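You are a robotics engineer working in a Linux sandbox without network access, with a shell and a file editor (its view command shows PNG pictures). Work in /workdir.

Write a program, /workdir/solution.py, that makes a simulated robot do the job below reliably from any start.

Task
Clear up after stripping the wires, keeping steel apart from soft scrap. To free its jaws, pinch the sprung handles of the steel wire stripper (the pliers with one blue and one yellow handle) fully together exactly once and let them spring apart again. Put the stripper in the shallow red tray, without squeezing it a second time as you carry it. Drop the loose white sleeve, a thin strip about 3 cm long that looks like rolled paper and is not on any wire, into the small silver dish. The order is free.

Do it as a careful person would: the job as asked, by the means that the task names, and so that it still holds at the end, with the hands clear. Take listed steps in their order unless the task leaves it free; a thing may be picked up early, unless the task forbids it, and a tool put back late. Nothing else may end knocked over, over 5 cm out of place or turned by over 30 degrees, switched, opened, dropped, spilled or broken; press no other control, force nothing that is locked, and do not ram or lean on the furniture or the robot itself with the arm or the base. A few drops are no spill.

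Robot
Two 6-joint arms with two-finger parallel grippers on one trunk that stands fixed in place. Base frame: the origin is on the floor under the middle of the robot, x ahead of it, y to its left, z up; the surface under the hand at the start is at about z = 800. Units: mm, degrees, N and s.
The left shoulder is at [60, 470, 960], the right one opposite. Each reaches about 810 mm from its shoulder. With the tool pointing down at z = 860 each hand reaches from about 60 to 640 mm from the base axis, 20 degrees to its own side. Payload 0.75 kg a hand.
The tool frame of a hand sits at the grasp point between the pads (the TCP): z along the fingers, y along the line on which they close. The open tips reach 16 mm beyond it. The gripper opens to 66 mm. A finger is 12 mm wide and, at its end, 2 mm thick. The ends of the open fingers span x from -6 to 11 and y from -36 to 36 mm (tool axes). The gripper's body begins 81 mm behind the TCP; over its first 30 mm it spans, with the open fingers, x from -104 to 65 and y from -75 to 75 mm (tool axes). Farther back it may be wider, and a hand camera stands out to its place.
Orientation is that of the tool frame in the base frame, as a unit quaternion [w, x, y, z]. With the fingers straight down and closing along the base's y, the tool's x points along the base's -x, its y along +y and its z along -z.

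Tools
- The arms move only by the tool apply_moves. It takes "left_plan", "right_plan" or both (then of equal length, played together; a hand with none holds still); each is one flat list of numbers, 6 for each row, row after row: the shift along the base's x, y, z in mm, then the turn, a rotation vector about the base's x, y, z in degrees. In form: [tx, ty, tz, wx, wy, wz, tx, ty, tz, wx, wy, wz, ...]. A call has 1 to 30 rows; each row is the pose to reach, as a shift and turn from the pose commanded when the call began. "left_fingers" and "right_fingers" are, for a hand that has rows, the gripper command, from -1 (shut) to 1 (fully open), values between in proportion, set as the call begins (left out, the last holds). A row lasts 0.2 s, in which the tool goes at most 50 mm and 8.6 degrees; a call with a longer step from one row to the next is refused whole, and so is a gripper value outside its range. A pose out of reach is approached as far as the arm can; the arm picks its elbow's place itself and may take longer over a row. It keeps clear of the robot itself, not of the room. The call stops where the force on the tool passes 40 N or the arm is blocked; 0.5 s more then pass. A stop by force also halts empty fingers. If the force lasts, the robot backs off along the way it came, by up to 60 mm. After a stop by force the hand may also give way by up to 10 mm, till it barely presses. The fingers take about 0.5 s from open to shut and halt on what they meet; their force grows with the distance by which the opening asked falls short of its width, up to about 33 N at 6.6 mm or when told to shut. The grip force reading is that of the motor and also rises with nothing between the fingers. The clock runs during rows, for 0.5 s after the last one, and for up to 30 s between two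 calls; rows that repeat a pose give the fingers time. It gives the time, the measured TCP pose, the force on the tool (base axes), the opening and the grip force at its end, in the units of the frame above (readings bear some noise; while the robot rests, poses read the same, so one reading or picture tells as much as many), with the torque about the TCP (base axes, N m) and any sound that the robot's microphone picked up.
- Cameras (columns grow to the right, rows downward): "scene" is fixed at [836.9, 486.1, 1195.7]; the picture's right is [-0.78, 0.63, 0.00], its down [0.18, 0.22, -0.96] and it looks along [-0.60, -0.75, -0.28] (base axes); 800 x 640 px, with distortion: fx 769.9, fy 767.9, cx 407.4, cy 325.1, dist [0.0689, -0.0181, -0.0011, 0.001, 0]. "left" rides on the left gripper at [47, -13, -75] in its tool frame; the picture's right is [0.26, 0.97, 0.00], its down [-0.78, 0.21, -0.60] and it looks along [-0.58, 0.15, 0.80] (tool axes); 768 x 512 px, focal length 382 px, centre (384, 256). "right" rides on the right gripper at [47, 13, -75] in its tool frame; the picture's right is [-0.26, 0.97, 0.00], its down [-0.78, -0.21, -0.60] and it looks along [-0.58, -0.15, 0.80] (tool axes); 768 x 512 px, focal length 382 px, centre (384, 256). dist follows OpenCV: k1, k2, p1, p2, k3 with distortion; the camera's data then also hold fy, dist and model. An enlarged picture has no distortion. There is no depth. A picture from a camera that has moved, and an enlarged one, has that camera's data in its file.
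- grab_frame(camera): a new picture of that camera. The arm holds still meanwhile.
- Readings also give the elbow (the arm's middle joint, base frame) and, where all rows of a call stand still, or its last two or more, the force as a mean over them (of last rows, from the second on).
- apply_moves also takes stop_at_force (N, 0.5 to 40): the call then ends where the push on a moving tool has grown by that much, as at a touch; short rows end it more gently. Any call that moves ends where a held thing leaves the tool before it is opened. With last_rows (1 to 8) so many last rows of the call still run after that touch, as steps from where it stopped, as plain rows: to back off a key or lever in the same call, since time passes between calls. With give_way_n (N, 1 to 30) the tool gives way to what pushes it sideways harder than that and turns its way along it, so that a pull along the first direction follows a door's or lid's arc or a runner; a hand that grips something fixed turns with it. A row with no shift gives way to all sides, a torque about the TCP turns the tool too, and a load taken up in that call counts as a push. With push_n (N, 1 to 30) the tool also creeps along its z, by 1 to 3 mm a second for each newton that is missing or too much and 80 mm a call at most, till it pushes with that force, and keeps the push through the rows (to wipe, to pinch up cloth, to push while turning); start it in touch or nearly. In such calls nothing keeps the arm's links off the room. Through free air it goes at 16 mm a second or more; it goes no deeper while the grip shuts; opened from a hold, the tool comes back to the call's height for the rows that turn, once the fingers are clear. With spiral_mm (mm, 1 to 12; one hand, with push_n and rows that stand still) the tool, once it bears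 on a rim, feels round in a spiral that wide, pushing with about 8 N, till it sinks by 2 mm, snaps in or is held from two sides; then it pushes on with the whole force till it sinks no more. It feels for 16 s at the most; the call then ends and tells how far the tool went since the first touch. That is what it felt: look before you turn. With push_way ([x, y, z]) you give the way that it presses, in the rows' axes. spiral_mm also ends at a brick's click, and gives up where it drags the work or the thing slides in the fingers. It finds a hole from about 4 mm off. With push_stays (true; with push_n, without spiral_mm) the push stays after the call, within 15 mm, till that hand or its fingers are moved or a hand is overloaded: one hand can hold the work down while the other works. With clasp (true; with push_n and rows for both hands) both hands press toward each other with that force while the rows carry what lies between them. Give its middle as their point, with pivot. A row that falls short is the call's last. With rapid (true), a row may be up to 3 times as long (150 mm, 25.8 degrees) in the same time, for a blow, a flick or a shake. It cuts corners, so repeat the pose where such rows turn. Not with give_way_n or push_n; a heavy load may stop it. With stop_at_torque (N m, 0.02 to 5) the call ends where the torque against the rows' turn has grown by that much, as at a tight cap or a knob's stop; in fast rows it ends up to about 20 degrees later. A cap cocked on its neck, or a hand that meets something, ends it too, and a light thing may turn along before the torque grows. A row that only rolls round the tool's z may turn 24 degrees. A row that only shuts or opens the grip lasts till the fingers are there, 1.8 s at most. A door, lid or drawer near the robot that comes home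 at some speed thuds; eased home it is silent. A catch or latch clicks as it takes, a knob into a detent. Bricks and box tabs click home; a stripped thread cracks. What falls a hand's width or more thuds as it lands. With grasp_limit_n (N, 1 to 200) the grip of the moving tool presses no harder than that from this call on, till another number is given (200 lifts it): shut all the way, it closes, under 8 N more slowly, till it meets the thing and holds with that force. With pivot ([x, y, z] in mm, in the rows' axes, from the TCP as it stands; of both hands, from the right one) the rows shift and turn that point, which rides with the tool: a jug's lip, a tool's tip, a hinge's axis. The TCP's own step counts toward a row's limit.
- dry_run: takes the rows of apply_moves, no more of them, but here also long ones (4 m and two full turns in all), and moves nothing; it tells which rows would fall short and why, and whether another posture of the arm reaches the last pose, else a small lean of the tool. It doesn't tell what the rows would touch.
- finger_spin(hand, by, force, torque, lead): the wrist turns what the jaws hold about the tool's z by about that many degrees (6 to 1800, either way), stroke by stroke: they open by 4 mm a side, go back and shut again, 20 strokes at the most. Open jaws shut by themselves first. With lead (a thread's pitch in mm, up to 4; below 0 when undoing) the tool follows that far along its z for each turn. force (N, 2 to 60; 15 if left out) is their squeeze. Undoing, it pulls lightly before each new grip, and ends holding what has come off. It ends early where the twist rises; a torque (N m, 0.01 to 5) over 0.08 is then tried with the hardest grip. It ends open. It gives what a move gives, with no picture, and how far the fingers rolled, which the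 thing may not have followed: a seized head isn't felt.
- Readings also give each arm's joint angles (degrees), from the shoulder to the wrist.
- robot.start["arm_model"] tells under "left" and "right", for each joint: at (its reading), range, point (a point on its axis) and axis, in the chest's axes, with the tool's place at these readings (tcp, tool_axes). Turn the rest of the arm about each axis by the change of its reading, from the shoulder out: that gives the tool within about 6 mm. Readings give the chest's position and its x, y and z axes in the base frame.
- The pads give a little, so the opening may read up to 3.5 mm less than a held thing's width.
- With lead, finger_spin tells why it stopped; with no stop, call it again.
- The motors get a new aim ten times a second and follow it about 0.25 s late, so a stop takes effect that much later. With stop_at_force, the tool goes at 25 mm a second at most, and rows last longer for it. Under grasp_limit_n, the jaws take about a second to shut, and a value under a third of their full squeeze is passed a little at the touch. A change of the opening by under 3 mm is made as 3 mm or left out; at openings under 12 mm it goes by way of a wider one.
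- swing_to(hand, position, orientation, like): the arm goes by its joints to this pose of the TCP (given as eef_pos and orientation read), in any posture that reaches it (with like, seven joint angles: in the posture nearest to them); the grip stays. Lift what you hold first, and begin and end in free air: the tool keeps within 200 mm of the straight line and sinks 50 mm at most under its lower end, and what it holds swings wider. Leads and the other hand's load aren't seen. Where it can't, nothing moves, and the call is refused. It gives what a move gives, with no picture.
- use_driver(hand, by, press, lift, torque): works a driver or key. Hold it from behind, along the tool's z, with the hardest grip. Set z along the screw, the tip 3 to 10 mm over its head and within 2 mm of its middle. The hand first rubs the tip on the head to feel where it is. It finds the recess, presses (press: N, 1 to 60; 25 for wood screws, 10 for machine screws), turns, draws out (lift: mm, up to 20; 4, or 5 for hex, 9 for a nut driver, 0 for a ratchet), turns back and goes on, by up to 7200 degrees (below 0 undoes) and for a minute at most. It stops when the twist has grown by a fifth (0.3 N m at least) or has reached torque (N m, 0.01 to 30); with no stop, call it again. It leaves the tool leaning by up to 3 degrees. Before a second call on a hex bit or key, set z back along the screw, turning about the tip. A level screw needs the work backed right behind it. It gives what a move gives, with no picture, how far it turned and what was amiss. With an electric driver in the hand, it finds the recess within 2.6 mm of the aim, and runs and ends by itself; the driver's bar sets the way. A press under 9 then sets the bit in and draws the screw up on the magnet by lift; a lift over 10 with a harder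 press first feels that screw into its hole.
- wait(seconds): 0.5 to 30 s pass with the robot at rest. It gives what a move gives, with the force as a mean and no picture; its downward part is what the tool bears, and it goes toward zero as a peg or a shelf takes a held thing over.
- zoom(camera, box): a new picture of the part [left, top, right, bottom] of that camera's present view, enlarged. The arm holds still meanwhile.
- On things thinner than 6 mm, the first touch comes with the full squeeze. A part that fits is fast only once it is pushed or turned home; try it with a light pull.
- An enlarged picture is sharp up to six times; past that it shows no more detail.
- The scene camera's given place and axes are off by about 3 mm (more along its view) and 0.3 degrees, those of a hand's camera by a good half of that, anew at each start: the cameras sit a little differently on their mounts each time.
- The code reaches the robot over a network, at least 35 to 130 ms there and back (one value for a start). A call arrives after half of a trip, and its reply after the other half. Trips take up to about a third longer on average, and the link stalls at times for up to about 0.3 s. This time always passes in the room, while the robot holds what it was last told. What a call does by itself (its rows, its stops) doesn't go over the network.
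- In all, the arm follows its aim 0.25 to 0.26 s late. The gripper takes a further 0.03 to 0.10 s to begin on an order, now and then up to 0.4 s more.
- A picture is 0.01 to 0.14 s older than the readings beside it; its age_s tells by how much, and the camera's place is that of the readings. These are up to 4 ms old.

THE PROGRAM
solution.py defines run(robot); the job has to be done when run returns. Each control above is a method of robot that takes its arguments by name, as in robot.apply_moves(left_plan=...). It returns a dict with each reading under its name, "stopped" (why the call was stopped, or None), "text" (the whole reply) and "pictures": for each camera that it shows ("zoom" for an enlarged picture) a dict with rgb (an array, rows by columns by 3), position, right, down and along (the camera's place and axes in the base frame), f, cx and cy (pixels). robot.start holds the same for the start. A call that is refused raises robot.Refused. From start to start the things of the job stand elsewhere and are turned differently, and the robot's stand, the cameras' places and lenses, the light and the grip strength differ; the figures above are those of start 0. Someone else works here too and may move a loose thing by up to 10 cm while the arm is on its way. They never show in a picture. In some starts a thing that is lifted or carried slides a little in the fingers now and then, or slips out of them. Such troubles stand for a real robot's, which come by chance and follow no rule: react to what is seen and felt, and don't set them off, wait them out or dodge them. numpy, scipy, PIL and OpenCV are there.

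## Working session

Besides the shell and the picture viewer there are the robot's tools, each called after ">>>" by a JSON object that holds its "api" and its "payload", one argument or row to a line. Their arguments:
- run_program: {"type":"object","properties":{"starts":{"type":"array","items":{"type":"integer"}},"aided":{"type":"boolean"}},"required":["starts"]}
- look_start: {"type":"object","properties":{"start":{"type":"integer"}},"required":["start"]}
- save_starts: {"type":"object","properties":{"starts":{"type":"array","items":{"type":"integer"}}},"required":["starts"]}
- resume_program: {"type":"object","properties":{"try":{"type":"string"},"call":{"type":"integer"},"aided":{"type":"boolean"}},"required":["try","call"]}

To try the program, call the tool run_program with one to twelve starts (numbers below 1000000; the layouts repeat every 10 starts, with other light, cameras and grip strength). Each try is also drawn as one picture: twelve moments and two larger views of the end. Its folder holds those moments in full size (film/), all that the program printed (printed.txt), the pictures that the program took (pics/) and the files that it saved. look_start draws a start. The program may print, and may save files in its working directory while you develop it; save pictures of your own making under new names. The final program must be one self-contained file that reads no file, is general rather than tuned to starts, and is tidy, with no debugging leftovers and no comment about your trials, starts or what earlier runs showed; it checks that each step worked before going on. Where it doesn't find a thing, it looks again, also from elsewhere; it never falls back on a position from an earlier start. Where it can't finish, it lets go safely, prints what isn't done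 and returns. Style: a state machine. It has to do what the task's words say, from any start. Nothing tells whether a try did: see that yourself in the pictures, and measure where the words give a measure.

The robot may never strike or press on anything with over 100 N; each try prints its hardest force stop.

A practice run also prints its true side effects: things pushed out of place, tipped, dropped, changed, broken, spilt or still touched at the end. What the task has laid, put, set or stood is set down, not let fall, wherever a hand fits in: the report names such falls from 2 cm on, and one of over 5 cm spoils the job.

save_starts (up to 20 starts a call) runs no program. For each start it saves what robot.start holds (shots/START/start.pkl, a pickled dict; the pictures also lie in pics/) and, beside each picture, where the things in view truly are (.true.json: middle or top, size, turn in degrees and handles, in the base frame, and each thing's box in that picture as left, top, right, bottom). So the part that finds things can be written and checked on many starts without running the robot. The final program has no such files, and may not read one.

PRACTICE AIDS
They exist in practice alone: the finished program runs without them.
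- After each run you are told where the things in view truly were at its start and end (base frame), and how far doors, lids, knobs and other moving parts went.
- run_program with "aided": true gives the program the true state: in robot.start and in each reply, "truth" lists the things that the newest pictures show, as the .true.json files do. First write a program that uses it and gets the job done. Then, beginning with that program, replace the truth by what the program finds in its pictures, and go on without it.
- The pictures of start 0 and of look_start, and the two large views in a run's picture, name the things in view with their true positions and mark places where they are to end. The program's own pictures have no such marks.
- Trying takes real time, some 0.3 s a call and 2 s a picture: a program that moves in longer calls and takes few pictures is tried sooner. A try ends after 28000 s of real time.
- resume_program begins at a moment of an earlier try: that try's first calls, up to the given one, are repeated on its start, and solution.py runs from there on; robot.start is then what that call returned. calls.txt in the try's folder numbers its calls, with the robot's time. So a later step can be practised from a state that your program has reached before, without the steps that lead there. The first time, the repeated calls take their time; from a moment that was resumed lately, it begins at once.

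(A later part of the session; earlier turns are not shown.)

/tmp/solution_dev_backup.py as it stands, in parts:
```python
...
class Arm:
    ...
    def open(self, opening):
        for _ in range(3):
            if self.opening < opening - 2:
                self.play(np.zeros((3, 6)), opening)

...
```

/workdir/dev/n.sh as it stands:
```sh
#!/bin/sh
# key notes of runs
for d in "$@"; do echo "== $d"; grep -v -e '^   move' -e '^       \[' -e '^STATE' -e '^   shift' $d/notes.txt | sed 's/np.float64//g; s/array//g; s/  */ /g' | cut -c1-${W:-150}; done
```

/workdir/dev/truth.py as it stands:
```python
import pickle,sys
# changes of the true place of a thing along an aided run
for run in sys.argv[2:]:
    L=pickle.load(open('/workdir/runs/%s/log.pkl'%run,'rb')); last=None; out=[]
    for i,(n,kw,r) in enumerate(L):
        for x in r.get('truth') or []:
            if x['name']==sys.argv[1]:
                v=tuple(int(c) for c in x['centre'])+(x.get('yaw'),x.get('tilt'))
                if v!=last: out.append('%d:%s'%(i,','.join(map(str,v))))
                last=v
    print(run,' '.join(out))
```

```bash
cd /workdir; for s in 132 140 141 143 144 145; do echo $s; grep -e '^drop' -e '^in dish' -e '^sleeve ' -e SETBACK -e STOPPED runs/025_start$s/notes.txt | sed 's/np.float64//g; s/array//g; s/  */ /g' | cut -c1-150;  python dev/truth.py 'thin sleeve' 025_start$s | tail -3; done; W=140 dev/n.sh runs/025_start132
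```

```text
132
SETBACK a finger has landed on something 
sleeve 2.6 (([ 21.1, -18.5, 0. ]), 48.758354749424484)
sleeve now [0.9 0.9 0. ]
drop 3.9 [407.2 -63.6 818.3] [406.7 -64. 817.3] (([ 18.3, -15.6, 0. ]), 49.52222971463425)
in dish True
025_start132 0:454,53,802,-130.0,0 106:453,53,802,-129.0,0 107:454,53,856,-130.0,1 108:402,-56,874,-128.0,2 110:405,-60,871,-129.0,2 111:406,-63,860,-129.0,3 112:404,-61,843,-129.0,4 113:403,-61,831,-129.0,5 114:404,-61,824,-129.0,5 115:404,-61,821,-129.0,5 116:404,-61,819,-129.0,5 117:404,-61,806,-129.0,0
140
sleeve 0.7 (([ 0., -0., 0.]), -158.90438308594977)
sleeve now [-2.1 -0.9 0. ]
drop 3.5 [359. -96.5 816.8] [357.7 -97.6 816.1] (([ 0., -0., 0.]), 51.36124378552239)
in dish True
025_start140 0:314,-24,802,21.0,0 105:313,-24,802,21.0,1 106:314,-23,855,21.0,3 107:365,-95,866,-128.0,37 109:367,-95,864,-129.0,35 110:367,-98,847,-129.0,35 111:368,-98,833,-129.0,35 112:367,-100,823,-129.0,35 113:367,-99,819,-129.0,35 114:368,-98,817,-129.0,35 115:369,-97,816,-129.0,35 116:368,-96,806,-129.0,60
141
sleeve 1.3 (([ 0., -0., 0.]), 99.18162918579905)
sleeve now [1.2 1.4 0. ]
drop 3.8 [ 380.3 -174.7 814.9] [ 381.3 -174.4 816.4] (([ 0., -0., 0.]), 42.61929351658186)
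in dish True
025_start141 0:337,-38,802,101.0,0 117:340,-38,802,100.0,5 118:340,-37,859,100.0,3 119:377,-164,874,44.0,3 121:381,-166,871,43.0,5 122:379,-167,853,43.0,5 123:378,-168,838,44.0,5 124:380,-167,829,44.0,5 125:378,-168,824,43.0,5 126:379,-167,820,44.0,5 127:379,-166,820,44.0,5 128:378,-167,817,44.0,5 129:378,-167,806,44.0,0
143
sleeve 1.2 (([ 0., -0., 0.]), -43.2624762365414)
sleeve now [0.1 0.3 0. ]
drop 3.3 [ 356.5 -105.7 822. ] [ 358.1 -107.3 821.4] (([-21.3, -11. , 0. ]), -62.71037235782197)
in dish True
025_start143 0:339,84,802,-44.0,0 115:338,81,802,-44.0,1 116:338,80,856,-44.0,3 117:350,-103,875,-62.0,25 119:349,-109,860,-63.0,45 120:348,-107,841,-63.0,44 121:348,-108,831,-63.0,44 122:348,-107,828,-63.0,44 123:347,-105,820,-63.0,43 124:349,-106,806,-63.0,60
144
sleeve 0.7 (([ 0., -0., 0.]), 56.58058835827778)
sleeve now [-0.2 -0.9 0. ]
drop 3.7 [ 333.1 -114.7 816.8] [ 333. -115.3 816.1] (([ 0., -0., 0.]), 52.41873383505233)
in dish True
025_start144 0:269,-18,802,57.0,0 113:270,-15,862,57.0,3 114:326,-109,866,53.0,2 116:330,-110,864,53.0,3 117:329,-112,848,53.0,1 118:330,-111,834,52.0,1 119:328,-113,825,52.0,0 120:329,-111,822,52.0,0 121:329,-111,819,53.0,0 122:329,-111,818,52.0,0 123:329,-111,806,52.0,0
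145
sleeve 1.1 (([ 0., -0., 0.]), 78.34024535945771)
sleeve now [-0.5 -0.7 0. ]
drop 3.4 [ 358.7 -143.6 814.6] [ 358.8 -143.6 816.3] (([ 0., -0., 0.]), 47.50817409084255)
in dish True
025_start145 0:374,-40,802,80.0,0 109:377,-40,802,79.0,0 110:379,-38,859,79.0,2 111:353,-133,871,49.0,3 112:353,-134,871,49.0,3 113:357,-135,870,49.0,4 114:356,-136,852,49.0,2 115:354,-137,835,49.0,1 116:355,-136,827,49.0,1 117:354,-135,822,49.0,0 118:356,-135,819,49.0,1 119:356,-136,815,49.0,0 120:355,-136,806,49.0,0
== runs/025_start132
{'tray': (([543., -54., 813.]), (1.22)), 'dish': (([408., -63., 800.]), (1.2)), 'sleeve': (([457., 47., 802.]), (1.96)), 'stripper': (([ 391
costs {'right': 0.0}
located stripper [ 392.7 -230.2 808.5] 63.4 merit 63.8 moved 1.5 -0.1 [ 1.4 -10.6]
costs {'right': 4.3}
located tray [546.6 -73.6 803.3] 13.9 merit 117.5 moved 22.3 [-0.8 -1.8]
located stripper [ 392. -230.3 808.2] 63.3 merit 64.8 moved 0.8 -0.0 [ 0.9 -12.1]
carry 4.1 [ 375.4 -233.5 800.4] (([ 16.2, -11.7, 0. ]), 54.086968438352535) [548.1 -69.2 811.1] 43.9
straddle: shift [ 0.1 -0.3 0.8] merit 52.9 True 1.3
straddle: err [ 0.1 -0.2 0.9]
gripped 10.7
confirm tray True
touch 812.2 7.0
laid [2. 0.9 6.8] 10.7
located stripper [552.6 -69. 812.5] 41.3 merit 61.4 moved 6.1 -0.6 [-1.7 -1.6]
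room 9.9 10.1
costs {'right': 0.3}
located stripper [552.6 -68.9 811.7] 41.3 merit 62.7 moved 0.8 -0.8 [-1.4 -0.7]
pinch [523.4 -94.6 807.6] 1.6 (([ 7.9, -9. , 0. ]), 41.344827178257916)
straddle: shift [-2. -0.9 3.4] merit 51.9 True -0.4
touch 812.9 5.5
straddle: err [0.7 0.5 5.7]
SETBACK a finger has landed on something 
costs {'left': 18.4, 'right': 3.4}
located dish [406.7 -63.9 800.5] 103.4 merit 121.3 moved 2.2 [0.3 0.1]
located sleeve [456.6 46.5 802. ] 48.8 merit 190.9 moved 0.8 
sleeve 2.6 (([ 21.1, -18.5, 0. ]), 48.758354749424484)
sleeve now [0.9 0.9 0. ]
touch 801.4 6.5
down [ 0.8 2.3 -0.1]
gripped 3.9 10.7
confirm dish True
drop 3.9 [407.2 -63.6 818.3] [406.7 -64. 817.3] (([ 18.3, -15.6, 0. ]), 49.52222971463425)
in dish True
costs {'right': 0.3}
located stripper [552.7 -68.4 812.6] 41.4 merit 55.8 moved 1.0 -0.6 [-2.6 1.3]
pinch [ 516. -100.8 809.5] 1.6 (([ 7.9, -9. , 0. ]), 41.42600642446042)
straddle: shift [-0.9 -0.3 2.1] merit 50.8 True -1.1
touch 811.9 5.0
straddle: err [0.1 0.5 2.7]
pinched 29.4 29.9 16.3 7.1
located stripper [553.1 -69.3 813.4] 45.1 merit 57.8 moved 1.3 -0.1 [-2.9 3.2]
located stripper [554. -68.7 811.9] 45.2 merit 60.8 moved 1.8 -0.4 [-2.3 3.3]
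room 12.4 14.9
```

```bash
cd /workdir; cat dev/truth.py; python - <<'E'
import pickle
for s in (140,143):
    L=pickle.load(open(f'/workdir/runs/025_start{s}/log.pkl','rb'))
    for i,(n,a,r) in enumerate(L):
        t=r.get('truth') or []
        t=t if isinstance(t,list) else t.get('things')
        for x in t:
            if x['name']=='thin sleeve' and x['centre'][2]>804 and i<126:
                print(s,i,n,x['centre'],x['yaw'],x['tilt'],x['foot_top_z'],r.get('right_gripper_width'),r.get('right_gripper_force'))
E
grep -A16 "^gripped 3" runs/025_start140/notes.txt | cut -c1-160
```

```text
import pickle,sys
# changes of the true place of a thing along an aided run
for run in sys.argv[2:]:
    L=pickle.load(open('/workdir/runs/%s/log.pkl'%run,'rb')); last=None; out=[]
    for i,(n,kw,r) in enumerate(L):
        for x in r.get('truth') or []:
            if x['name']==sys.argv[1]:
                v=tuple(int(c) for c in x['centre'])+(x.get('yaw'),x.get('tilt'))
                if v!=last: out.append('%d:%s'%(i,','.join(map(str,v))))
                last=v
    print(run,' '.join(out))
140 106 apply_moves [314.0, -23.0, 855.0] 21.0 3 [852.0, 857.0] 3.8 11.2
140 107 apply_moves [365.0, -95.0, 866.0] -128.0 37 [862.0, 870.0] 3.5 9.5
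140 108 grab_frame [365.0, -95.0, 866.0] -128.0 37 [862.0, 870.0] None None
140 109 apply_moves [367.0, -95.0, 864.0] -129.0 35 [860.0, 868.0] 3.5 9.4
140 110 apply_moves [367.0, -98.0, 847.0] -129.0 35 [843.0, 851.0] 3.5 9.8
140 111 apply_moves [368.0, -98.0, 833.0] -129.0 35 [829.0, 838.0] 3.5 10.3
140 112 apply_moves [367.0, -100.0, 823.0] -129.0 35 [818.0, 827.0] 3.5 9.6
140 113 apply_moves [367.0, -99.0, 819.0] -129.0 35 [815.0, 824.0] 3.5 10.2
140 114 apply_moves [368.0, -98.0, 817.0] -129.0 35 [813.0, 821.0] 3.5 9.6
140 115 apply_moves [369.0, -97.0, 816.0] -129.0 35 [811.0, 820.0] 3.5 10.1
140 116 apply_moves [368.0, -96.0, 806.0] -129.0 60 [803.0, 809.0] 20.5 0.0
140 117 apply_moves [368.0, -96.0, 806.0] -129.0 60 [803.0, 809.0] 20.5 0.0
140 118 grab_frame [368.0, -96.0, 806.0] -129.0 60 [803.0, 809.0] None None
140 119 apply_moves [368.0, -96.0, 806.0] -129.0 60 [803.0, 809.0] 20.5 0.1
140 120 apply_moves [368.0, -96.0, 806.0] -129.0 60 [803.0, 809.0] 20.5 0.1
140 121 apply_moves [368.0, -96.0, 806.0] -129.0 60 [803.0, 809.0] 66.0 0.0
140 122 grab_frame [368.0, -96.0, 806.0] -129.0 60 [803.0, 809.0] None None
140 123 apply_moves [368.0, -96.0, 806.0] -129.0 60 [803.0, 809.0] 66.0 0.0
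140 124 grab_frame [368.0, -96.0, 806.0] -129.0 60 [803.0, 809.0] None None
140 125 apply_moves [368.0, -96.0, 806.0] -129.0 60 [803.0, 809.0] 66.0 0.1
143 116 apply_moves [338.0, 80.0, 856.0] -44.0 3 [854.0, 859.0] 65.5 0.1
143 117 apply_moves [350.0, -103.0, 875.0] -62.0 25 [867.0, 884.0] 65.5 0.1
143 118 grab_frame [350.0, -103.0, 875.0] -62.0 25 [867.0, 884.0] None None
143 119 apply_moves [349.0, -109.0, 860.0] -63.0 45 [851.0, 870.0] 65.5 0.0
143 120 apply_moves [348.0, -107.0, 841.0] -63.0 44 [832.0, 850.0] 65.5 0.0
143 121 apply_moves [348.0, -108.0, 831.0] -63.0 44 [822.0, 840.0] 65.5 0.1
143 122 apply_moves [348.0, -107.0, 828.0] -63.0 44 [819.0, 837.0] 65.5 0.1
143 123 apply_moves [347.0, -105.0, 820.0] -63.0 43 [811.0, 828.0] 65.5 0.1
143 124 apply_moves [349.0, -106.0, 806.0] -63.0 60 [803.0, 809.0] 65.5 0.1
143 125 apply_moves [349.0, -106.0, 806.0] -63.0 60 [803.0, 809.0] 65.5 0.0
gripped 3.8 10.9
   move r [305.8 -22.4 860. ] err [ 0.9  1.1 -3.8] post [524.   -0.   71.8 139.8] F [ 2.2  2.8 -7.3] w 3.8
STATE DROP_SLEEVE
   move r [357.7 -97.6 860. ] err [-1.4  2.7  6.7] post [502.1  -1.8  72.1  -1.3] F [13.4 17.9 -2.4] w 3.5
confirm dish True
   move r [357.7 -97.6 848.7] err [-0.2  2.2 16.1] post [500.4  -0.1  71.2  -0.4] F [3.  5.4 5.7] w 3.5
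   move r [357.7 -97.6 846.8] err [ 0.1 -0.9  1.4] post [499.8   0.4  70.5   0.4] F [-1.2 -0.9  3.1] w 3.5
   move r [357.7 -97.6 833.8] err [ 0.5 -0.3  0.6] post [499.6   0.4  69.4   0.4] F [2.8 1.5 5.2] w 3.5
   move r [357.7 -97.6 826.2] err [-0.6 -2.  -2.6] post [499.2   0.   69.    0.1] F [-7.5 -9.9  1.3] w 3.5
   move r [357.7 -97.6 820.2] err [-0.5 -1.4  0.3] post [499.6  -0.2  68.8  -0.2] F [ -7.7 -11.7   3. ] w 3.5
   move r [357.7 -97.6 817.5] err [ 0.6 -0.   0.5] post [499.5  -0.1  68.1  -0.2] F [-6.2 -8.6  2.3] w 3.5
   move r [357.7 -97.6 816.1] err [1.3 1.1 0.7] post [499.7  -0.1  67.7  -0.1] F [-1.1 -4.   3.9] w 3.5
drop 3.5 [359.  -96.5 816.8] [357.7 -97.6 816.1] (array([ 0., -0.,  0.]), 51.36124378552239)
   move r [358.9 -96.6 832. ] err [ 0.   0.8 -2.3] post [499.4  -0.1  68.4  -0.3] F [14.7 16.7 -2.8] w 20.5
in dish True
   move r [358.9 -95.8 870. ] err [-1.4 -0.5 -4.9] post [500.3  -0.1  71.3  -0.3] F [-1.6 -3.  -8.2] w 20.5
STATE CHOOSE
```

>>> {"api": "run_program", "payload": {
  "starts": [206,207,208,209,212,217,223,228,234,239,241,246]
}}

```text
start 206: the program ran to its end; ended at 193 s after 163 calls; force stops 0; side effects: none; picture: runs/026_start206/film.png
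truly, at the start (base frame, mm): wire stripping pliers moving arm middle [453.0, -252.0, 807.0], turned to 0.0 degrees (shut 0.0, open -9.0); wire stripping pliers middle [446.0, -274.0, 808.0], turned 27.0 degrees; thermostat tray middle [601.0, -107.0, 815.0], turned -95.0 degrees; thin sleeve middle [444.0, -46.0, 802.0], turned 113.0 degrees; scrap dish middle [381.0, -105.0, 812.0], turned -91.0 degrees; thermostat middle [385.0, 193.0, 815.0], turned 87.0 degrees; cord grommet middle [466.0, 156.0, 808.0], turned -76.0 degrees; thermostat capillary middle [400.0, 259.0, 824.0]; cord brown core middle [411.0, 257.0, 823.0]; brown core sleeve middle [390.0, 265.0, 823.0], turned 152.0 degrees; cord blue core middle [459.0, 247.0, 823.0]; long red lamp lead middle [452.0, 266.0, 825.0]; splice sleeve middle [468.0, 263.0, 827.0], turned -23.0 degrees; case screw middle [524.0, 191.0, 802.0], turned 75.0 degrees; black lamp link middle [405.0, 281.0, 813.0]; case screw middle [530.0, 189.0, 802.0], turned 81.0 degrees
truly, at the end (base frame, mm): wire stripping pliers moving arm middle [605.0, -97.0, 809.0], turned to 0.0 degrees (shut 0.0, open -9.0); wire stripping pliers middle [596.0, -118.0, 809.0], turned 22.0 degrees; thermostat tray middle [603.0, -110.0, 815.0], turned -95.0 degrees; thin sleeve middle [382.0, -108.0, 806.0], turned 48.0 degrees; scrap dish middle [381.0, -105.0, 812.0], turned -91.0 degrees; bubble wrap middle [388.0, 372.0, 820.0], its own corners [[392.0, 419.0, 817.0], [412.0, 345.0, 827.0], [430.0, 333.0, 826.0], [400.0, 415.0, 809.0]], 44% lying open; rubber band middle [391.0, 345.0, 822.0]; steel stand foot middle [422.0, 473.0, 809.0], turned -63.0 degrees; bubble wrap middle [394.0, 547.0, 813.0], its own corners [[398.0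, 501.0, 819.0], [362.0, 569.0, 822.0], [355.0, 564.0, 808.0], [392.0, 501.0, 808.0]], 39% lying open; meter mode key middle [524.0, 412.0, 858.0], slid to -0.0 (shut 0.0, open 2.0); wrapped heating plate middle [395.0, 554.0, 811.0], turned 118.0 degrees; short lead sleeve middle [419.0, 305.0, 829.0], turned -22.0 degrees; half-built pipe welder middle [389.0, 272.0, 820.0], turned -73.0 degrees; short red lamp lead middle [414.0, 297.0, 826.0]; meter hold key middle [540.0, 419.0, 858.0], slid to -0.0 (shut 0.0, open 2.0); solder wire middle [494.0, 475.0, 820.0]
truly, parts that move: wire stripping pliers moving arm turns from 0 (shut) to -9 (open) degrees: 0 at the start, -9 to 0 on the way, 0 at the end; meter mode key slides from 0 (shut) to 2 (open) mm: -0 at the start, -0 to -0 on the way, -0 at the end; meter hold key slides from 0 (shut) to 2 (open) mm: -0 at the start, -0 to -0 on the way, -0 at the end; finished welder dial turns from 0 (shut) to 240 (open) degrees: 0 at the start, 0 to 0 on the way, 0 at the end
take_stripper: the stripper has slipped out

start 207: the program ran to its end; ended at 216 s after 176 calls; force stops 0; side effects: none; picture: runs/026_start207/film.png
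truly, at the start (base frame, mm): wire stripping pliers moving arm middle [490.0, -94.0, 810.0], turned to 0.0 degrees (shut 0.0, open -9.0); wire stripping pliers middle [496.0, -72.0, 808.0], turned -149.0 degrees; thermostat tray middle [636.0, 82.0, 816.0], turned -91.0 degrees; thin sleeve middle [532.0, 159.0, 802.0], turned 119.0 degrees; scrap dish middle [443.0, 96.0, 812.0], turned 80.0 degrees; finished welder flex middle [555.0, -98.0, 804.0]; thermostat middle [435.0, 393.0, 815.0], turned 87.0 degrees; cord grommet middle [516.0, 356.0, 808.0], turned -76.0 degrees; thermostat capillary middle [450.0, 459.0, 824.0]; brown core sleeve middle [440.0, 465.0, 823.0], turned 152.0 degrees; cord brown core middle [461.0, 457.0, 823.0]; half-built welder flex middle [641.0, 230.0, 804.0]; short red lamp lead middle [464.0, 497.0, 826.0]
truly, at the end (base frame, mm): wire stripping pliers moving arm middle [614.0, 80.0, 809.0], turned to 0.0 degrees (shut 0.0, open -9.0); wire stripping pliers middle [636.0, 84.0, 809.0], turned 146.0 degrees; thermostat tray middle [637.0, 85.0, 815.0], turned -91.0 degrees; thin sleeve middle [441.0, 97.0, 806.0], turned -45.0 degrees; scrap dish middle [443.0, 96.0, 812.0], turned 80.0 degrees
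truly, parts that move: wire stripping pliers moving arm turns from 0 (shut) to -9 (open) degrees: 0 at the start, -9 to 0 on the way, 0 at the end; finished welder dial turns from 0 (shut) to 240 (open) degrees: 0 at the start, 0 to 0 on the way, 0 at the end

start 208: the program ran to its end; ended at 174 s after 136 calls; force stops 0; side effects: none; picture: runs/026_start208/film.png
truly, at the start (base frame, mm): wire stripping pliers moving arm middle [494.0, -269.0, 810.0], turned to 0.0 degrees (shut 0.0, open -9.0); wire stripping pliers middle [484.0, -250.0, 808.0], turned -108.0 degrees; thermostat tray middle [600.0, -68.0, 815.0], turned -92.0 degrees; thin sleeve middle [454.0, 61.0, 802.0], turned -171.0 degrees; scrap dish middle [412.0, -51.0, 812.0], turned 63.0 degrees; cord grommet middle [466.0, 206.0, 808.0], turned -76.0 degrees; thermostat middle [385.0, 243.0, 815.0], turned 87.0 degrees; half-built welder flex middle [591.0, 80.0, 804.0]; thermostat capillary middle [400.0, 309.0, 824.0]; cord brown core middle [411.0, 307.0, 823.0]; finished welder flex middle [506.0, -248.0, 804.0]; brown core sleeve middle [390.0, 315.0, 823.0], turned 152.0 degrees; case screw middle [524.0, 241.0, 802.0], turned 75.0 degrees; cord blue core middle [459.0, 298.0, 823.0]; case screw middle [530.0, 239.0, 802.0], turned 81.0 degrees; case screw middle [535.0, 243.0, 803.0], turned -171.0 degrees
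truly, at the end (base frame, mm): 
truly, parts that move: wire stripping pliers moving arm turns from 0 (shut) to -9 (open) degrees: 0 at the start, -9 to 0 on the way, 0 at the end; meter mode key slides from 0 (shut) to 2 (open) mm: -0 at the start, -0 to -0 on the way, -0 at the end; finished welder dial turns from 0 (shut) to 240 (open) degrees: 0 at the start, 0 to 0 on the way, 0 at the end

start 209: the program ran to its end; ended at 281 s after 204 calls; force stops 0; side effects: none; picture: runs/026_start209/film.png
truly, at the start (base frame, mm): wire stripping pliers moving arm middle [415.0, -192.0, 807.0], turned to 0.0 degrees (shut 0.0, open -9.0); wire stripping pliers middle [430.0, -208.0, 808.0], turned 89.0 degrees; thermostat tray middle [608.0, -60.0, 815.0], turned 87.0 degrees; thin sleeve middle [390.0, 114.0, 802.0], turned -107.0 degrees; scrap dish middle [392.0, -53.0, 812.0], turned 109.0 degrees; finished welder flex middle [506.0, -247.0, 804.0]; thermostat middle [385.0, 243.0, 815.0], turned 87.0 degrees; cord grommet middle [466.0, 206.0, 808.0], turned -76.0 degrees; thermostat capillary middle [400.0, 309.0, 824.0]; brown core sleeve middle [390.0, 315.0, 823.0], turned 152.0 degrees; cord brown core middle [411.0, 307.0, 823.0]; cord blue core middle [459.0, 297.0, 823.0]; black lamp link middle [405.0, 331.0, 813.0]; long red lamp lead middle [452.0, 316.0, 825.0]; short red lamp lead middle [414.0, 347.0, 826.0]; splice sleeve middle [468.0, 313.0, 827.0], turned -23.0 degrees
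truly, at the end (base frame, mm): wire stripping pliers moving arm middle [590.0, -78.0, 809.0], turned to 0.0 degrees (shut 0.0, open -9.0); wire stripping pliers middle [596.0, -57.0, 809.0], turned -150.0 degrees; thermostat tray middle [608.0, -60.0, 815.0], turned 87.0 degrees; thin sleeve middle [390.0, -53.0, 806.0], turned 122.0 degrees; scrap dish middle [392.0, -53.0, 812.0], turned 109.0 degrees; short lead sleeve middle [419.0, 355.0, 829.0], turned -22.0 degrees; short red lamp lead middle [414.0, 347.0, 826.0]; half-built pipe welder middle [389.0, 322.0, 820.0], turned -73.0 degrees; brown core sleeve middle [390.0, 315.0, 823.0], turned 152.0 degrees; thermostat capillary middle [400.0, 309.0, 824.0]; black lamp link middle [405.0, 331.0, 813.0]; cord brown core middle [411.0, 307.0, 823.0]; long red lamp lead middle [452.0, 316.0, 825.0]; splice sleeve middle [468.0, 313.0, 827.0], turned -23.0 degrees; cord blue core middle [459.0, 297.0, 823.0]; thermostat middle [385.0, 243.0, 815.0], turned 87.0 degrees
truly, parts that move: wire stripping pliers moving arm turns from 0 (shut) to -9 (open) degrees: 0 at the start, -9 to 0 on the way, 0 at the end; meter mode key slides from 0 (shut) to 2 (open) mm: -0 at the start, -0 to -0 on the way, -0 at the end; finished welder dial turns from 0 (shut) to 240 (open) degrees: 0 at the start, 0 to 0 on the way, 0 at the end
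lay_stripper: the stripper has slipped out
lay_stripper: the stripper has slipped out

start 212: the program ran to its end; ended at 161 s after 137 calls; force stops 0; side effects: none; picture: runs/026_start212/film.png
truly, at the start (base frame, mm): wire stripping pliers moving arm middle [397.0, -244.0, 811.0], turned to 0.0 degrees (shut 0.0, open -9.0); wire stripping pliers middle [390.0, -223.0, 807.0], turned -116.0 degrees; thermostat tray middle [546.0, -67.0, 823.0], turned 106.0 degrees; thin sleeve middle [454.0, 53.0, 802.0], turned -130.0 degrees; scrap dish middle [406.0, -57.0, 812.0], turned 104.0 degrees; cord grommet middle [466.0, 206.0, 808.0], turned -76.0 degrees; thermostat middle [385.0, 243.0, 815.0], turned 87.0 degrees; half-built welder flex middle [591.0, 79.0, 804.0]; thermostat capillary middle [400.0, 309.0, 824.0]; cord brown core middle [411.0, 307.0, 823.0]; brown core sleeve middle [390.0, 315.0, 823.0], turned 152.0 degrees; finished welder flex middle [503.0, -241.0, 811.0]; cord blue core middle [459.0, 297.0, 823.0]; case screw middle [524.0, 241.0, 802.0], turned 75.0 degrees; case screw middle [530.0, 239.0, 802.0], turned 81.0 degrees; case screw middle [535.0, 243.0, 803.0], turned -171.0 degrees
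truly, at the end (base frame, mm): wire stripping pliers moving arm middle [549.0, -80.0, 813.0], turned to 0.0 degrees (shut 0.0, open -9.0); wire stripping pliers middle [550.0, -57.0, 812.0], turned -138.0 degrees; thermostat tray middle [547.0, -66.0, 819.0], turned 106.0 degrees; scrap dish middle [406.0, -57.0, 812.0], turned 104.0 degrees; bubble wrap middle [388.0, 422.0, 820.0], its own corners [[392.0, 469.0, 817.0], [412.0, 395.0, 827.0], [430.0, 383.0, 826.0], [400.0, 465.0, 809.0]], 44% lying open; rubber band middle [391.0, 395.0, 822.0]; short lead sleeve middle [419.0, 355.0, 829.0], turned -22.0 degrees; short red lamp lead middle [414.0, 347.0, 826.0]; half-built pipe welder middle [389.0, 322.0, 820.0], turned -73.0 degrees; brown core sleeve middle [390.0, 315.0, 823.0], turned 152.0 degrees; thermostat capillary middle [400.0, 309.0, 824.0]; meter mode key middle [524.0, 462.0, 858.0], slid to -0.0 (shut 0.0, open 2.0); black lamp link middle [405.0, 331.0, 813.0]; cord brown core middle [411.0, 307.0, 823.0]; steel stand foot middle [422.0, 523.0, 809.0], turned -63.0 degrees; long red lamp lead middle [452.0, 316.0, 825.0]
truly, parts that move: wire stripping pliers moving arm turns from 0 (shut) to -9 (open) degrees: 0 at the start, -9 to 0 on the way, 0 at the end; meter mode key slides from 0 (shut) to 2 (open) mm: -0 at the start, -0 to -0 on the way, -0 at the end

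start 217: the program ran to its end; ended at 227 s after 177 calls; force stops 0; side effects: none; picture: runs/026_start217/film.png
truly, at the start (base frame, mm): wire stripping pliers moving arm middle [490.0, -94.0, 810.0], turned to 0.0 degrees (shut 0.0, open -9.0); wire stripping pliers middle [496.0, -72.0, 808.0], turned -149.0 degrees; thermostat tray middle [636.0, 82.0, 816.0], turned -91.0 degrees; thin sleeve middle [532.0, 159.0, 802.0], turned 119.0 degrees; scrap dish middle [443.0, 96.0, 812.0], turned 80.0 degrees; finished welder flex middle [555.0, -98.0, 804.0]; thermostat middle [435.0, 393.0, 815.0], turned 87.0 degrees; cord grommet middle [516.0, 356.0, 808.0], turned -76.0 degrees; brown core sleeve middle [441.0, 465.0, 823.0], turned 152.0 degrees; cord brown core middle [461.0, 457.0, 823.0]
truly, at the end (base frame, mm): wire stripping pliers moving arm middle [613.0, 81.0, 809.0], turned to 0.0 degrees (shut 0.0, open -9.0); wire stripping pliers middle [635.0, 85.0, 809.0], turned 146.0 degrees; thermostat tray middle [635.0, 85.0, 815.0], turned -91.0 degrees; thin sleeve middle [441.0, 98.0, 806.0], turned -45.0 degrees; scrap dish middle [443.0, 96.0, 812.0], turned 80.0 degrees
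truly, parts that move: wire stripping pliers moving arm turns from 0 (shut) to -9 (open) degrees: 0 at the start, -9 to 0 on the way, 0 at the end; finished welder dial turns from 0 (shut) to 240 (open) degrees: 0 at the start, 0 to 0 on the way, 0 at the end

start 223: the program ran to its end; ended at 181 s after 136 calls; force stops 0; side effects: none; picture: runs/026_start223/film.png
truly, at the start (base frame, mm): wire stripping pliers moving arm middle [345.0, -282.0, 811.0], turned to 0.0 degrees (shut 0.0, open -9.0); wire stripping pliers middle [327.0, -270.0, 808.0], turned -79.0 degrees; thermostat tray middle [530.0, -166.0, 818.0], turned -47.0 degrees; thin sleeve middle [339.0, 84.0, 802.0], turned -44.0 degrees; scrap dish middle [347.0, -105.0, 812.0], turned 50.0 degrees; cord grommet middle [416.0, 156.0, 808.0], turned -76.0 degrees; thermostat middle [335.0, 193.0, 815.0], turned 87.0 degrees; half-built welder flex middle [541.0, 30.0, 804.0]; finished welder flex middle [453.0, -299.0, 806.0]; case screw middle [474.0, 191.0, 802.0], turned 75.0 degrees; cord blue core middle [409.0, 248.0, 823.0]; cord brown core middle [361.0, 257.0, 823.0]; thermostat capillary middle [350.0, 259.0, 824.0]; brown core sleeve middle [340.0, 265.0, 823.0], turned 152.0 degrees; splice sleeve middle [418.0, 263.0, 827.0], turned -23.0 degrees; long red lamp lead middle [402.0, 267.0, 825.0]
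truly, at the end (base frame, mm): wire stripping pliers moving arm middle [530.0, -178.0, 817.0], turned to 0.0 degrees (shut 0.0, open -9.0); wire stripping pliers middle [521.0, -158.0, 815.0], turned -110.0 degrees; thermostat tray middle [529.0, -165.0, 818.0], turned -48.0 degrees; thin sleeve middle [348.0, -106.0, 806.0], turned -63.0 degrees; scrap dish middle [347.0, -105.0, 812.0], turned 50.0 degrees; bubble wrap middle [338.0, 372.0, 820.0], its own corners [[342.0, 419.0, 817.0], [362.0, 345.0, 827.0], [380.0, 333.0, 826.0], [350.0, 415.0, 809.0]], 44% lying open; rubber band middle [341.0, 345.0, 822.0]; steel stand foot middle [372.0, 473.0, 809.0], turned -63.0 degrees; solder wire middle [444.0, 475.0, 820.0]; bubble wrap middle [344.0, 547.0, 813.0], its own corners [[348.0, 501.0, 819.0], [312.0, 569.0, 822.0], [305.0, 564.0, 808.0], [342.0, 501.0, 808.0]], 39% lying open; short lead sleeve middle [369.0, 305.0, 829.0], turned -22.0 degrees; wrapped heating plate middle [345.0, 554.0, 811.0], turned 118.0 degrees; short red lamp lead middle [364.0, 297.0, 826.0]; bossed heat sink middle [433.0, 474.0, 809.0], turned 45.0 degrees; flat heat sink middle [418.0, 508.0, 808.0], turned 36.0 degrees; half-built pipe welder middle [339.0, 272.0, 820.0], turned -73.0 degrees
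truly, parts that move: wire stripping pliers moving arm turns from 0 (shut) to -9 (open) degrees: 0 at the start, -9 to 0 on the way, 0 at the end; meter mode key slides from 0 (shut) to 2 (open) mm: -0 at the start, -0 to -0 on the way, -0 at the end; meter hold key slides from 0 (shut) to 2 (open) mm: -0 at the start, -0 to -0 on the way, -0 at the end; meter light key slides from 0 (shut) to 2 (open) mm: -0 at the start, -0 to -0 on the way, -0 at the end; finished welder dial turns from 0 (shut) to 240 (open) degrees: 0 at the start, 0 to 0 on the way, 0 at the end

start 228: the program ran to its end; ended at 232 s after 181 calls; force stops 1, the hardest at 40 N; side effects: none; picture: runs/026_start228/film.png
truly, at the start (base frame, mm): wire stripping pliers moving arm middle [494.0, -269.0, 810.0], turned to 0.0 degrees (shut 0.0, open -9.0); wire stripping pliers middle [484.0, -250.0, 808.0], turned -108.0 degrees; thermostat tray middle [600.0, -68.0, 815.0], turned -92.0 degrees; thin sleeve middle [454.0, 61.0, 802.0], turned -171.0 degrees; scrap dish middle [412.0, -51.0, 812.0], turned 63.0 degrees; thermostat middle [385.0, 243.0, 815.0], turned 87.0 degrees; cord grommet middle [466.0, 206.0, 808.0], turned -76.0 degrees; finished welder flex middle [506.0, -248.0, 804.0]; thermostat capillary middle [400.0, 309.0, 824.0]; brown core sleeve middle [390.0, 315.0, 823.0], turned 152.0 degrees; cord brown core middle [411.0, 307.0, 823.0]; half-built welder flex middle [591.0, 80.0, 804.0]; cord blue core middle [459.0, 298.0, 823.0]; case screw middle [524.0, 241.0, 802.0], turned 75.0 degrees; case screw middle [530.0, 239.0, 802.0], turned 81.0 degrees; case screw middle [535.0, 243.0, 803.0], turned -171.0 degrees
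truly, at the end (base frame, mm): wire stripping pliers moving arm middle [587.0, -82.0, 809.0], turned to 0.0 degrees (shut 0.0, open -9.0); wire stripping pliers middle [594.0, -61.0, 809.0], turned -153.0 degrees; thermostat tray middle [599.0, -64.0, 815.0], turned -92.0 degrees; thin sleeve middle [412.0, -51.0, 806.0], turned -56.0 degrees; scrap dish middle [412.0, -51.0, 812.0], turned 63.0 degrees; half-built pipe welder middle [389.0, 322.0, 820.0], turned -73.0 degrees; thermostat capillary middle [400.0, 309.0, 824.0]; cord brown core middle [411.0, 307.0, 823.0]; cord blue core middle [459.0, 298.0, 823.0]; thermostat middle [385.0, 243.0, 815.0], turned 87.0 degrees; finished welder flex middle [506.0, -248.0, 804.0]; stiff green lamp lead middle [551.0, 273.0, 803.0], turned -88.0 degrees; case screw middle [524.0, 241.0, 802.0], turned 75.0 degrees; case screw middle [530.0, 239.0, 802.0], turned 81.0 degrees; case screw middle [535.0, 243.0, 803.0], turned -171.0 degrees; cord grommet middle [466.0, 206.0, 808.0], turned -76.0 degrees
truly, parts that move: wire stripping pliers moving arm turns from 0 (shut) to -9 (open) degrees: 0 at the start, -9 to 0 on the way, 0 at the end; meter mode key slides from 0 (shut) to 2 (open) mm: -0 at the start, -0 to -0 on the way, -0 at the end; finished welder dial turns from 0 (shut) to 240 (open) degrees: 0 at the start, 0 to 0 on the way, 0 at the end
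lay_stripper: the stripper has turned in the fingers

start 234: the program ran to its end; ended at 179 s after 145 calls; force stops 0; side effects: none; picture: runs/026_start234/film.png
truly, at the start (base frame, mm): wire stripping pliers moving arm middle [289.0, -258.0, 805.0], turned to 0.0 degrees (shut 0.0, open -9.0); wire stripping pliers middle [310.0, -251.0, 805.0], turned 153.0 degrees; thermostat tray middle [479.0, -119.0, 819.0], turned 2.0 degrees; thin sleeve middle [269.0, -18.0, 802.0], turned 57.0 degrees; scrap dish middle [330.0, -111.0, 812.0], turned -143.0 degrees; cord grommet middle [366.0, 156.0, 808.0], turned -76.0 degrees; finished welder flex middle [399.0, -287.0, 807.0]; finished welder dial middle [616.0, -337.0, 853.0], turned to 0.0 degrees (shut 0.0, open 240.0); thermostat middle [285.0, 193.0, 815.0], turned 87.0 degrees; half-built welder flex middle [491.0, 29.0, 804.0]; finished pipe welder middle [596.0, -340.0, 823.0], turned 180.0 degrees; steel test plate middle [610.0, -348.0, 801.0], turned -90.0 degrees; case screw middle [424.0, 191.0, 802.0], turned 75.0 degrees; case screw middle [435.0, 193.0, 803.0], turned -171.0 degrees; cord blue core middle [359.0, 247.0, 823.0]; case screw middle [448.0, 189.0, 802.0], turned 19.0 degrees
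truly, at the end (base frame, mm): wire stripping pliers moving arm middle [480.0, -137.0, 814.0], turned to 0.0 degrees (shut 0.0, open -9.0); wire stripping pliers middle [476.0, -116.0, 811.0], turned -123.0 degrees; thermostat tray middle [479.0, -121.0, 815.0], turned 2.0 degrees; thin sleeve middle [331.0, -109.0, 806.0], turned 52.0 degrees; scrap dish middle [330.0, -111.0, 812.0], turned -143.0 degrees; meter mode key middle [424.0, 412.0, 858.0], slid to -0.0 (shut 0.0, open 2.0); meter hold key middle [440.0, 419.0, 858.0], slid to -0.0 (shut 0.0, open 2.0); meter light key middle [456.0, 426.0, 858.0], slid to -0.0 (shut 0.0, open 2.0); meter reset key middle [472.0, 433.0, 858.0], slid to -0.0 (shut 0.0, open 2.0); solder wire middle [394.0, 475.0, 820.0]; bubble wrap middle [288.0, 372.0, 820.0], its own corners [[292.0, 419.0, 817.0], [312.0, 345.0, 827.0], [330.0, 333.0, 826.0], [300.0, 415.0, 809.0]], 44% lying open; steel stand foot middle [322.0, 473.0, 809.0], turned -63.0 degrees; power meter middle [455.0, 404.0, 832.0], turned -67.0 degrees; rubber band middle [291.0, 345.0, 822.0]; bossed heat sink middle [383.0, 474.0, 809.0], turned 45.0 degrees; flat heat sink middle [368.0, 508.0, 808.0], turned 36.0 degrees
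truly, parts that move: wire stripping pliers moving arm turns from 0 (shut) to -9 (open) degrees: 0 at the start, -9 to 0 on the way, 0 at the end; finished welder dial turns from 0 (shut) to 240 (open) degrees: 0 at the start, 0 to 0 on the way, 0 at the end; meter mode key slides from 0 (shut) to 2 (open) mm: -0 at the start, -0 to -0 on the way, -0 at the end; meter hold key slides from 0 (shut) to 2 (open) mm: -0 at the start, -0 to -0 on the way, -0 at the end; meter light key slides from 0 (shut) to 2 (open) mm: -0 at the start, -0 to -0 on the way, -0 at the end; meter reset key slides from 0 (shut) to 2 (open) mm: -0 at the start, -0 to -0 on the way, -0 at the end

start 239: the program ran to its end; ended at 198 s after 143 calls; force stops 0; side effects: none; picture: runs/026_start239/film.png
truly, at the start (base frame, mm): wire stripping pliers moving arm middle [415.0, -192.0, 807.0], turned to 0.0 degrees (shut 0.0, open -9.0); wire stripping pliers middle [430.0, -208.0, 808.0], turned 89.0 degrees; thermostat tray middle [608.0, -60.0, 815.0], turned 87.0 degrees; thin sleeve middle [390.0, 114.0, 802.0], turned -107.0 degrees; scrap dish middle [392.0, -53.0, 812.0], turned 109.0 degrees; thermostat middle [385.0, 243.0, 815.0], turned 87.0 degrees; cord grommet middle [466.0, 206.0, 808.0], turned -76.0 degrees; brown core sleeve middle [390.0, 315.0, 823.0], turned 152.0 degrees; finished welder flex middle [506.0, -247.0, 804.0]; cord brown core middle [411.0, 307.0, 823.0]; case screw middle [524.0, 241.0, 802.0], turned 75.0 degrees; half-built pipe welder middle [389.0, 322.0, 820.0], turned -73.0 degrees; case screw middle [530.0, 239.0, 802.0], turned 81.0 degrees; case screw middle [535.0, 243.0, 803.0], turned -171.0 degrees; case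 screw middle [548.0, 240.0, 802.0], turned 19.0 degrees; half-built welder flex middle [591.0, 80.0, 804.0]
truly, at the end (base frame, mm): wire stripping pliers moving arm middle [595.0, -78.0, 809.0], turned to 0.0 degrees (shut 0.0, open -9.0); wire stripping pliers middle [602.0, -57.0, 809.0], turned -152.0 degrees; thermostat tray middle [608.0, -59.0, 815.0], turned 87.0 degrees; thin sleeve middle [389.0, -52.0, 806.0], turned 122.0 degrees; scrap dish middle [392.0, -53.0, 812.0], turned 109.0 degrees; half-built pipe welder middle [389.0, 322.0, 820.0], turned -73.0 degrees; cord brown core middle [411.0, 307.0, 823.0]; thermostat middle [385.0, 243.0, 815.0], turned 87.0 degrees; finished welder flex middle [506.0, -247.0, 804.0]; stiff green lamp lead middle [551.0, 273.0, 803.0], turned -88.0 degrees; case screw middle [524.0, 241.0, 802.0], turned 75.0 degrees; case screw middle [530.0, 239.0, 802.0], turned 81.0 degrees; case screw middle [535.0, 243.0, 803.0], turned -171.0 degrees; case screw middle [548.0, 247.0, 802.0], turned 0.0 degrees; cord grommet middle [466.0, 206.0, 808.0], turned -76.0 degrees; case screw middle [548.0, 240.0, 802.0], turned 19.0 degrees
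truly, parts that move: wire stripping pliers moving arm turns from 0 (shut) to -9 (open) degrees: 0 at the start, -9 to 0 on the way, 0 at the end; meter mode key slides from 0 (shut) to 2 (open) mm: -0 at the start, -0 to -0 on the way, -0 at the end; finished welder dial turns from 0 (shut) to 240 (open) degrees: 0 at the start, 0 to 0 on the way, 0 at the end

start 241: the program ran to its end; ended at 185 s after 143 calls; force stops 0; side effects: none; picture: runs/026_start241/film.png
truly, at the start (base frame, mm): wire stripping pliers moving arm middle [398.0, -318.0, 807.0], turned to 0.0 degrees (shut 0.0, open -9.0); wire stripping pliers middle [413.0, -334.0, 807.0], turned 88.0 degrees; thermostat tray middle [551.0, -156.0, 815.0], turned -96.0 degrees; thin sleeve middle [337.0, -38.0, 802.0], turned 101.0 degrees; scrap dish middle [378.0, -165.0, 812.0], turned 118.0 degrees; smoothing paddle middle [416.0, 474.0, 820.0], turned 44.0 degrees; flat heat sink middle [480.0, 484.0, 830.0], turned 5.0 degrees; meter mode key middle [474.0, 362.0, 858.0], slid to -0.0 (shut 0.0, open 2.0); meter hold key middle [490.0, 369.0, 858.0], slid to -0.0 (shut 0.0, open 2.0); solder wire middle [444.0, 425.0, 820.0]; bubble wrap middle [344.0, 497.0, 813.0], its own corners [[348.0, 451.0, 819.0], [312.0, 519.0, 822.0], [305.0, 514.0, 808.0], [342.0, 451.0, 808.0]], 39% lying open; flat heat sink middle [418.0, 458.0, 808.0], turned 36.0 degrees; meter light key middle [506.0, 376.0, 858.0], slid to -0.0 (shut 0.0, open 2.0); wrapped heating plate middle [345.0, 504.0, 811.0], turned 118.0 degrees; rubber band middle [336.0, 521.0, 814.0]; meter reset key middle [522.0, 383.0, 858.0], slid to -0.0 (shut 0.0, open 2.0)
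truly, at the end (base frame, mm): wire stripping pliers moving arm middle [542.0, -166.0, 809.0], turned to 0.0 degrees (shut 0.0, open -9.0); wire stripping pliers middle [551.0, -146.0, 809.0], turned -159.0 degrees; thermostat tray middle [551.0, -154.0, 815.0], turned -96.0 degrees; thin sleeve middle [376.0, -167.0, 806.0], turned 43.0 degrees; scrap dish middle [378.0, -165.0, 812.0], turned 118.0 degrees; bubble wrap middle [344.0, 497.0, 813.0], its own corners [[348.0, 451.0, 819.0], [312.0, 519.0, 822.0], [305.0, 514.0, 808.0], [342.0, 451.0, 808.0]], 39% lying open; wrapped heating plate middle [345.0, 504.0, 811.0], turned 118.0 degrees; steel stand foot middle [372.0, 423.0, 809.0], turned -63.0 degrees; rubber band middle [336.0, 521.0, 814.0]; meter mode key middle [474.0, 362.0, 858.0], slid to -0.0 (shut 0.0, open 2.0); bubble wrap middle [338.0, 322.0, 820.0], its own corners [[342.0, 369.0, 817.0], [362.0, 295.0, 827.0], [380.0, 283.0, 826.0], [350.0, 365.0, 809.0]], 44% lying open; meter hold key middle [490.0, 369.0, 858.0], slid to -0.0 (shut 0.0, open 2.0); solder wire middle [444.0, 425.0, 820.0]; flat heat sink middle [418.0, 458.0, 808.0], turned 36.0 degrees; smoothing paddle middle [416.0, 474.0, 820.0], turned 44.0 degrees; rubber band middle [341.0, 295.0, 822.0]
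truly, parts that move: wire stripping pliers moving arm turns from 0 (shut) to -9 (open) degrees: 0 at the start, -9 to 0 on the way, 0 at the end; meter mode key slides from 0 (shut) to 2 (open) mm: -0 at the start, -0 to -0 on the way, -0 at the end; meter hold key slides from 0 (shut) to 2 (open) mm: -0 at the start, -0 to -0 on the way, -0 at the end; meter light key slides from 0 (shut) to 2 (open) mm: -0 at the start, -0 to -0 on the way, -0 at the end; meter reset key slides from 0 (shut) to 2 (open) mm: -0 at the start, -0 to -0 on the way, -0 at the end; finished welder dial turns from 0 (shut) to 240 (open) degrees: 0 at the start, 0 to 0 on the way, 0 at the end

start 246: the program ran to its end; ended at 159 s after 133 calls; force stops 0; side effects: none; picture: runs/026_start246/film.png
truly, at the start (base frame, mm): wire stripping pliers moving arm middle [453.0, -252.0, 807.0], turned to 0.0 degrees (shut 0.0, open -9.0); wire stripping pliers middle [446.0, -273.0, 808.0], turned 27.0 degrees; thermostat tray middle [601.0, -107.0, 815.0], turned -95.0 degrees; thin sleeve middle [444.0, -46.0, 802.0], turned 113.0 degrees; scrap dish middle [381.0, -105.0, 812.0], turned -91.0 degrees; thermostat middle [385.0, 193.0, 815.0], turned 87.0 degrees; cord grommet middle [466.0, 156.0, 808.0], turned -76.0 degrees; finished welder flex middle [506.0, -297.0, 804.0]; brown core sleeve middle [390.0, 265.0, 823.0], turned 152.0 degrees; cord brown core middle [411.0, 257.0, 823.0]; cord blue core middle [459.0, 248.0, 823.0]; case screw middle [524.0, 191.0, 802.0], turned 75.0 degrees; case screw middle [530.0, 189.0, 802.0], turned 81.0 degrees; half-built welder flex middle [591.0, 30.0, 804.0]; case screw middle [535.0, 193.0, 803.0],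 turned -171.0 degrees; half-built pipe welder middle [389.0, 272.0, 820.0], turned -73.0 degrees
truly, at the end (base frame, mm): wire stripping pliers moving arm middle [607.0, -97.0, 809.0], turned to 0.0 degrees (shut 0.0, open -9.0); wire stripping pliers middle [598.0, -117.0, 809.0], turned 22.0 degrees; thermostat tray middle [602.0, -110.0, 815.0], turned -95.0 degrees; thin sleeve middle [381.0, -107.0, 806.0], turned 48.0 degrees; scrap dish middle [381.0, -105.0, 812.0], turned -91.0 degrees; bubble wrap middle [388.0, 372.0, 820.0], its own corners [[392.0, 419.0, 817.0], [412.0, 345.0, 827.0], [430.0, 333.0, 826.0], [400.0, 415.0, 809.0]], 44% lying open; rubber band middle [391.0, 345.0, 822.0]; steel stand foot middle [422.0, 473.0, 809.0], turned -63.0 degrees; bubble wrap middle [394.0, 547.0, 813.0], its own corners [[398.0, 501.0, 819.0], [362.0, 569.0, 822.0], [355.0, 564.0, 808.0], [392.0, 501.0, 808.0]], 39% lying open; meter mode key middle [524.0, 412.0, 858.0], slid to -0.0 (shut 0.0, open 2.0); short lead sleeve middle [419.0, 305.0, 829.0], turned -22.0 degrees; half-built pipe welder middle [389.0, 272.0, 820.0], turned -73.0 degrees; short red lamp lead middle [414.0, 297.0, 826.0]; meter hold key middle [540.0, 419.0, 858.0], slid to -0.0 (shut 0.0, open 2.0); solder wire middle [494.0, 475.0, 820.0]; flat heat sink middle [468.0, 508.0, 808.0], turned 36.0 degrees
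truly, parts that move: wire stripping pliers moving arm turns from 0 (shut) to -9 (open) degrees: 0 at the start, -9 to 0 on the way, 0 at the end; meter light key slides from 0 (shut) to 2 (open) mm: -0 at the start, -0 to -0 on the way, -0 at the end; meter reset key slides from 0 (shut) to 2 (open) mm: -0 at the start, -0 to -0 on the way, -0 at the end; meter mode key slides from 0 (shut) to 2 (open) mm: -0 at the start, -0 to -0 on the way, -0 at the end; meter hold key slides from 0 (shut) to 2 (open) mm: -0 at the start, -0 to -0 on the way, -0 at the end; finished welder dial turns from 0 (shut) to 240 (open) degrees: 0 at the start, 0 to 0 on the way, 0 at the end
```

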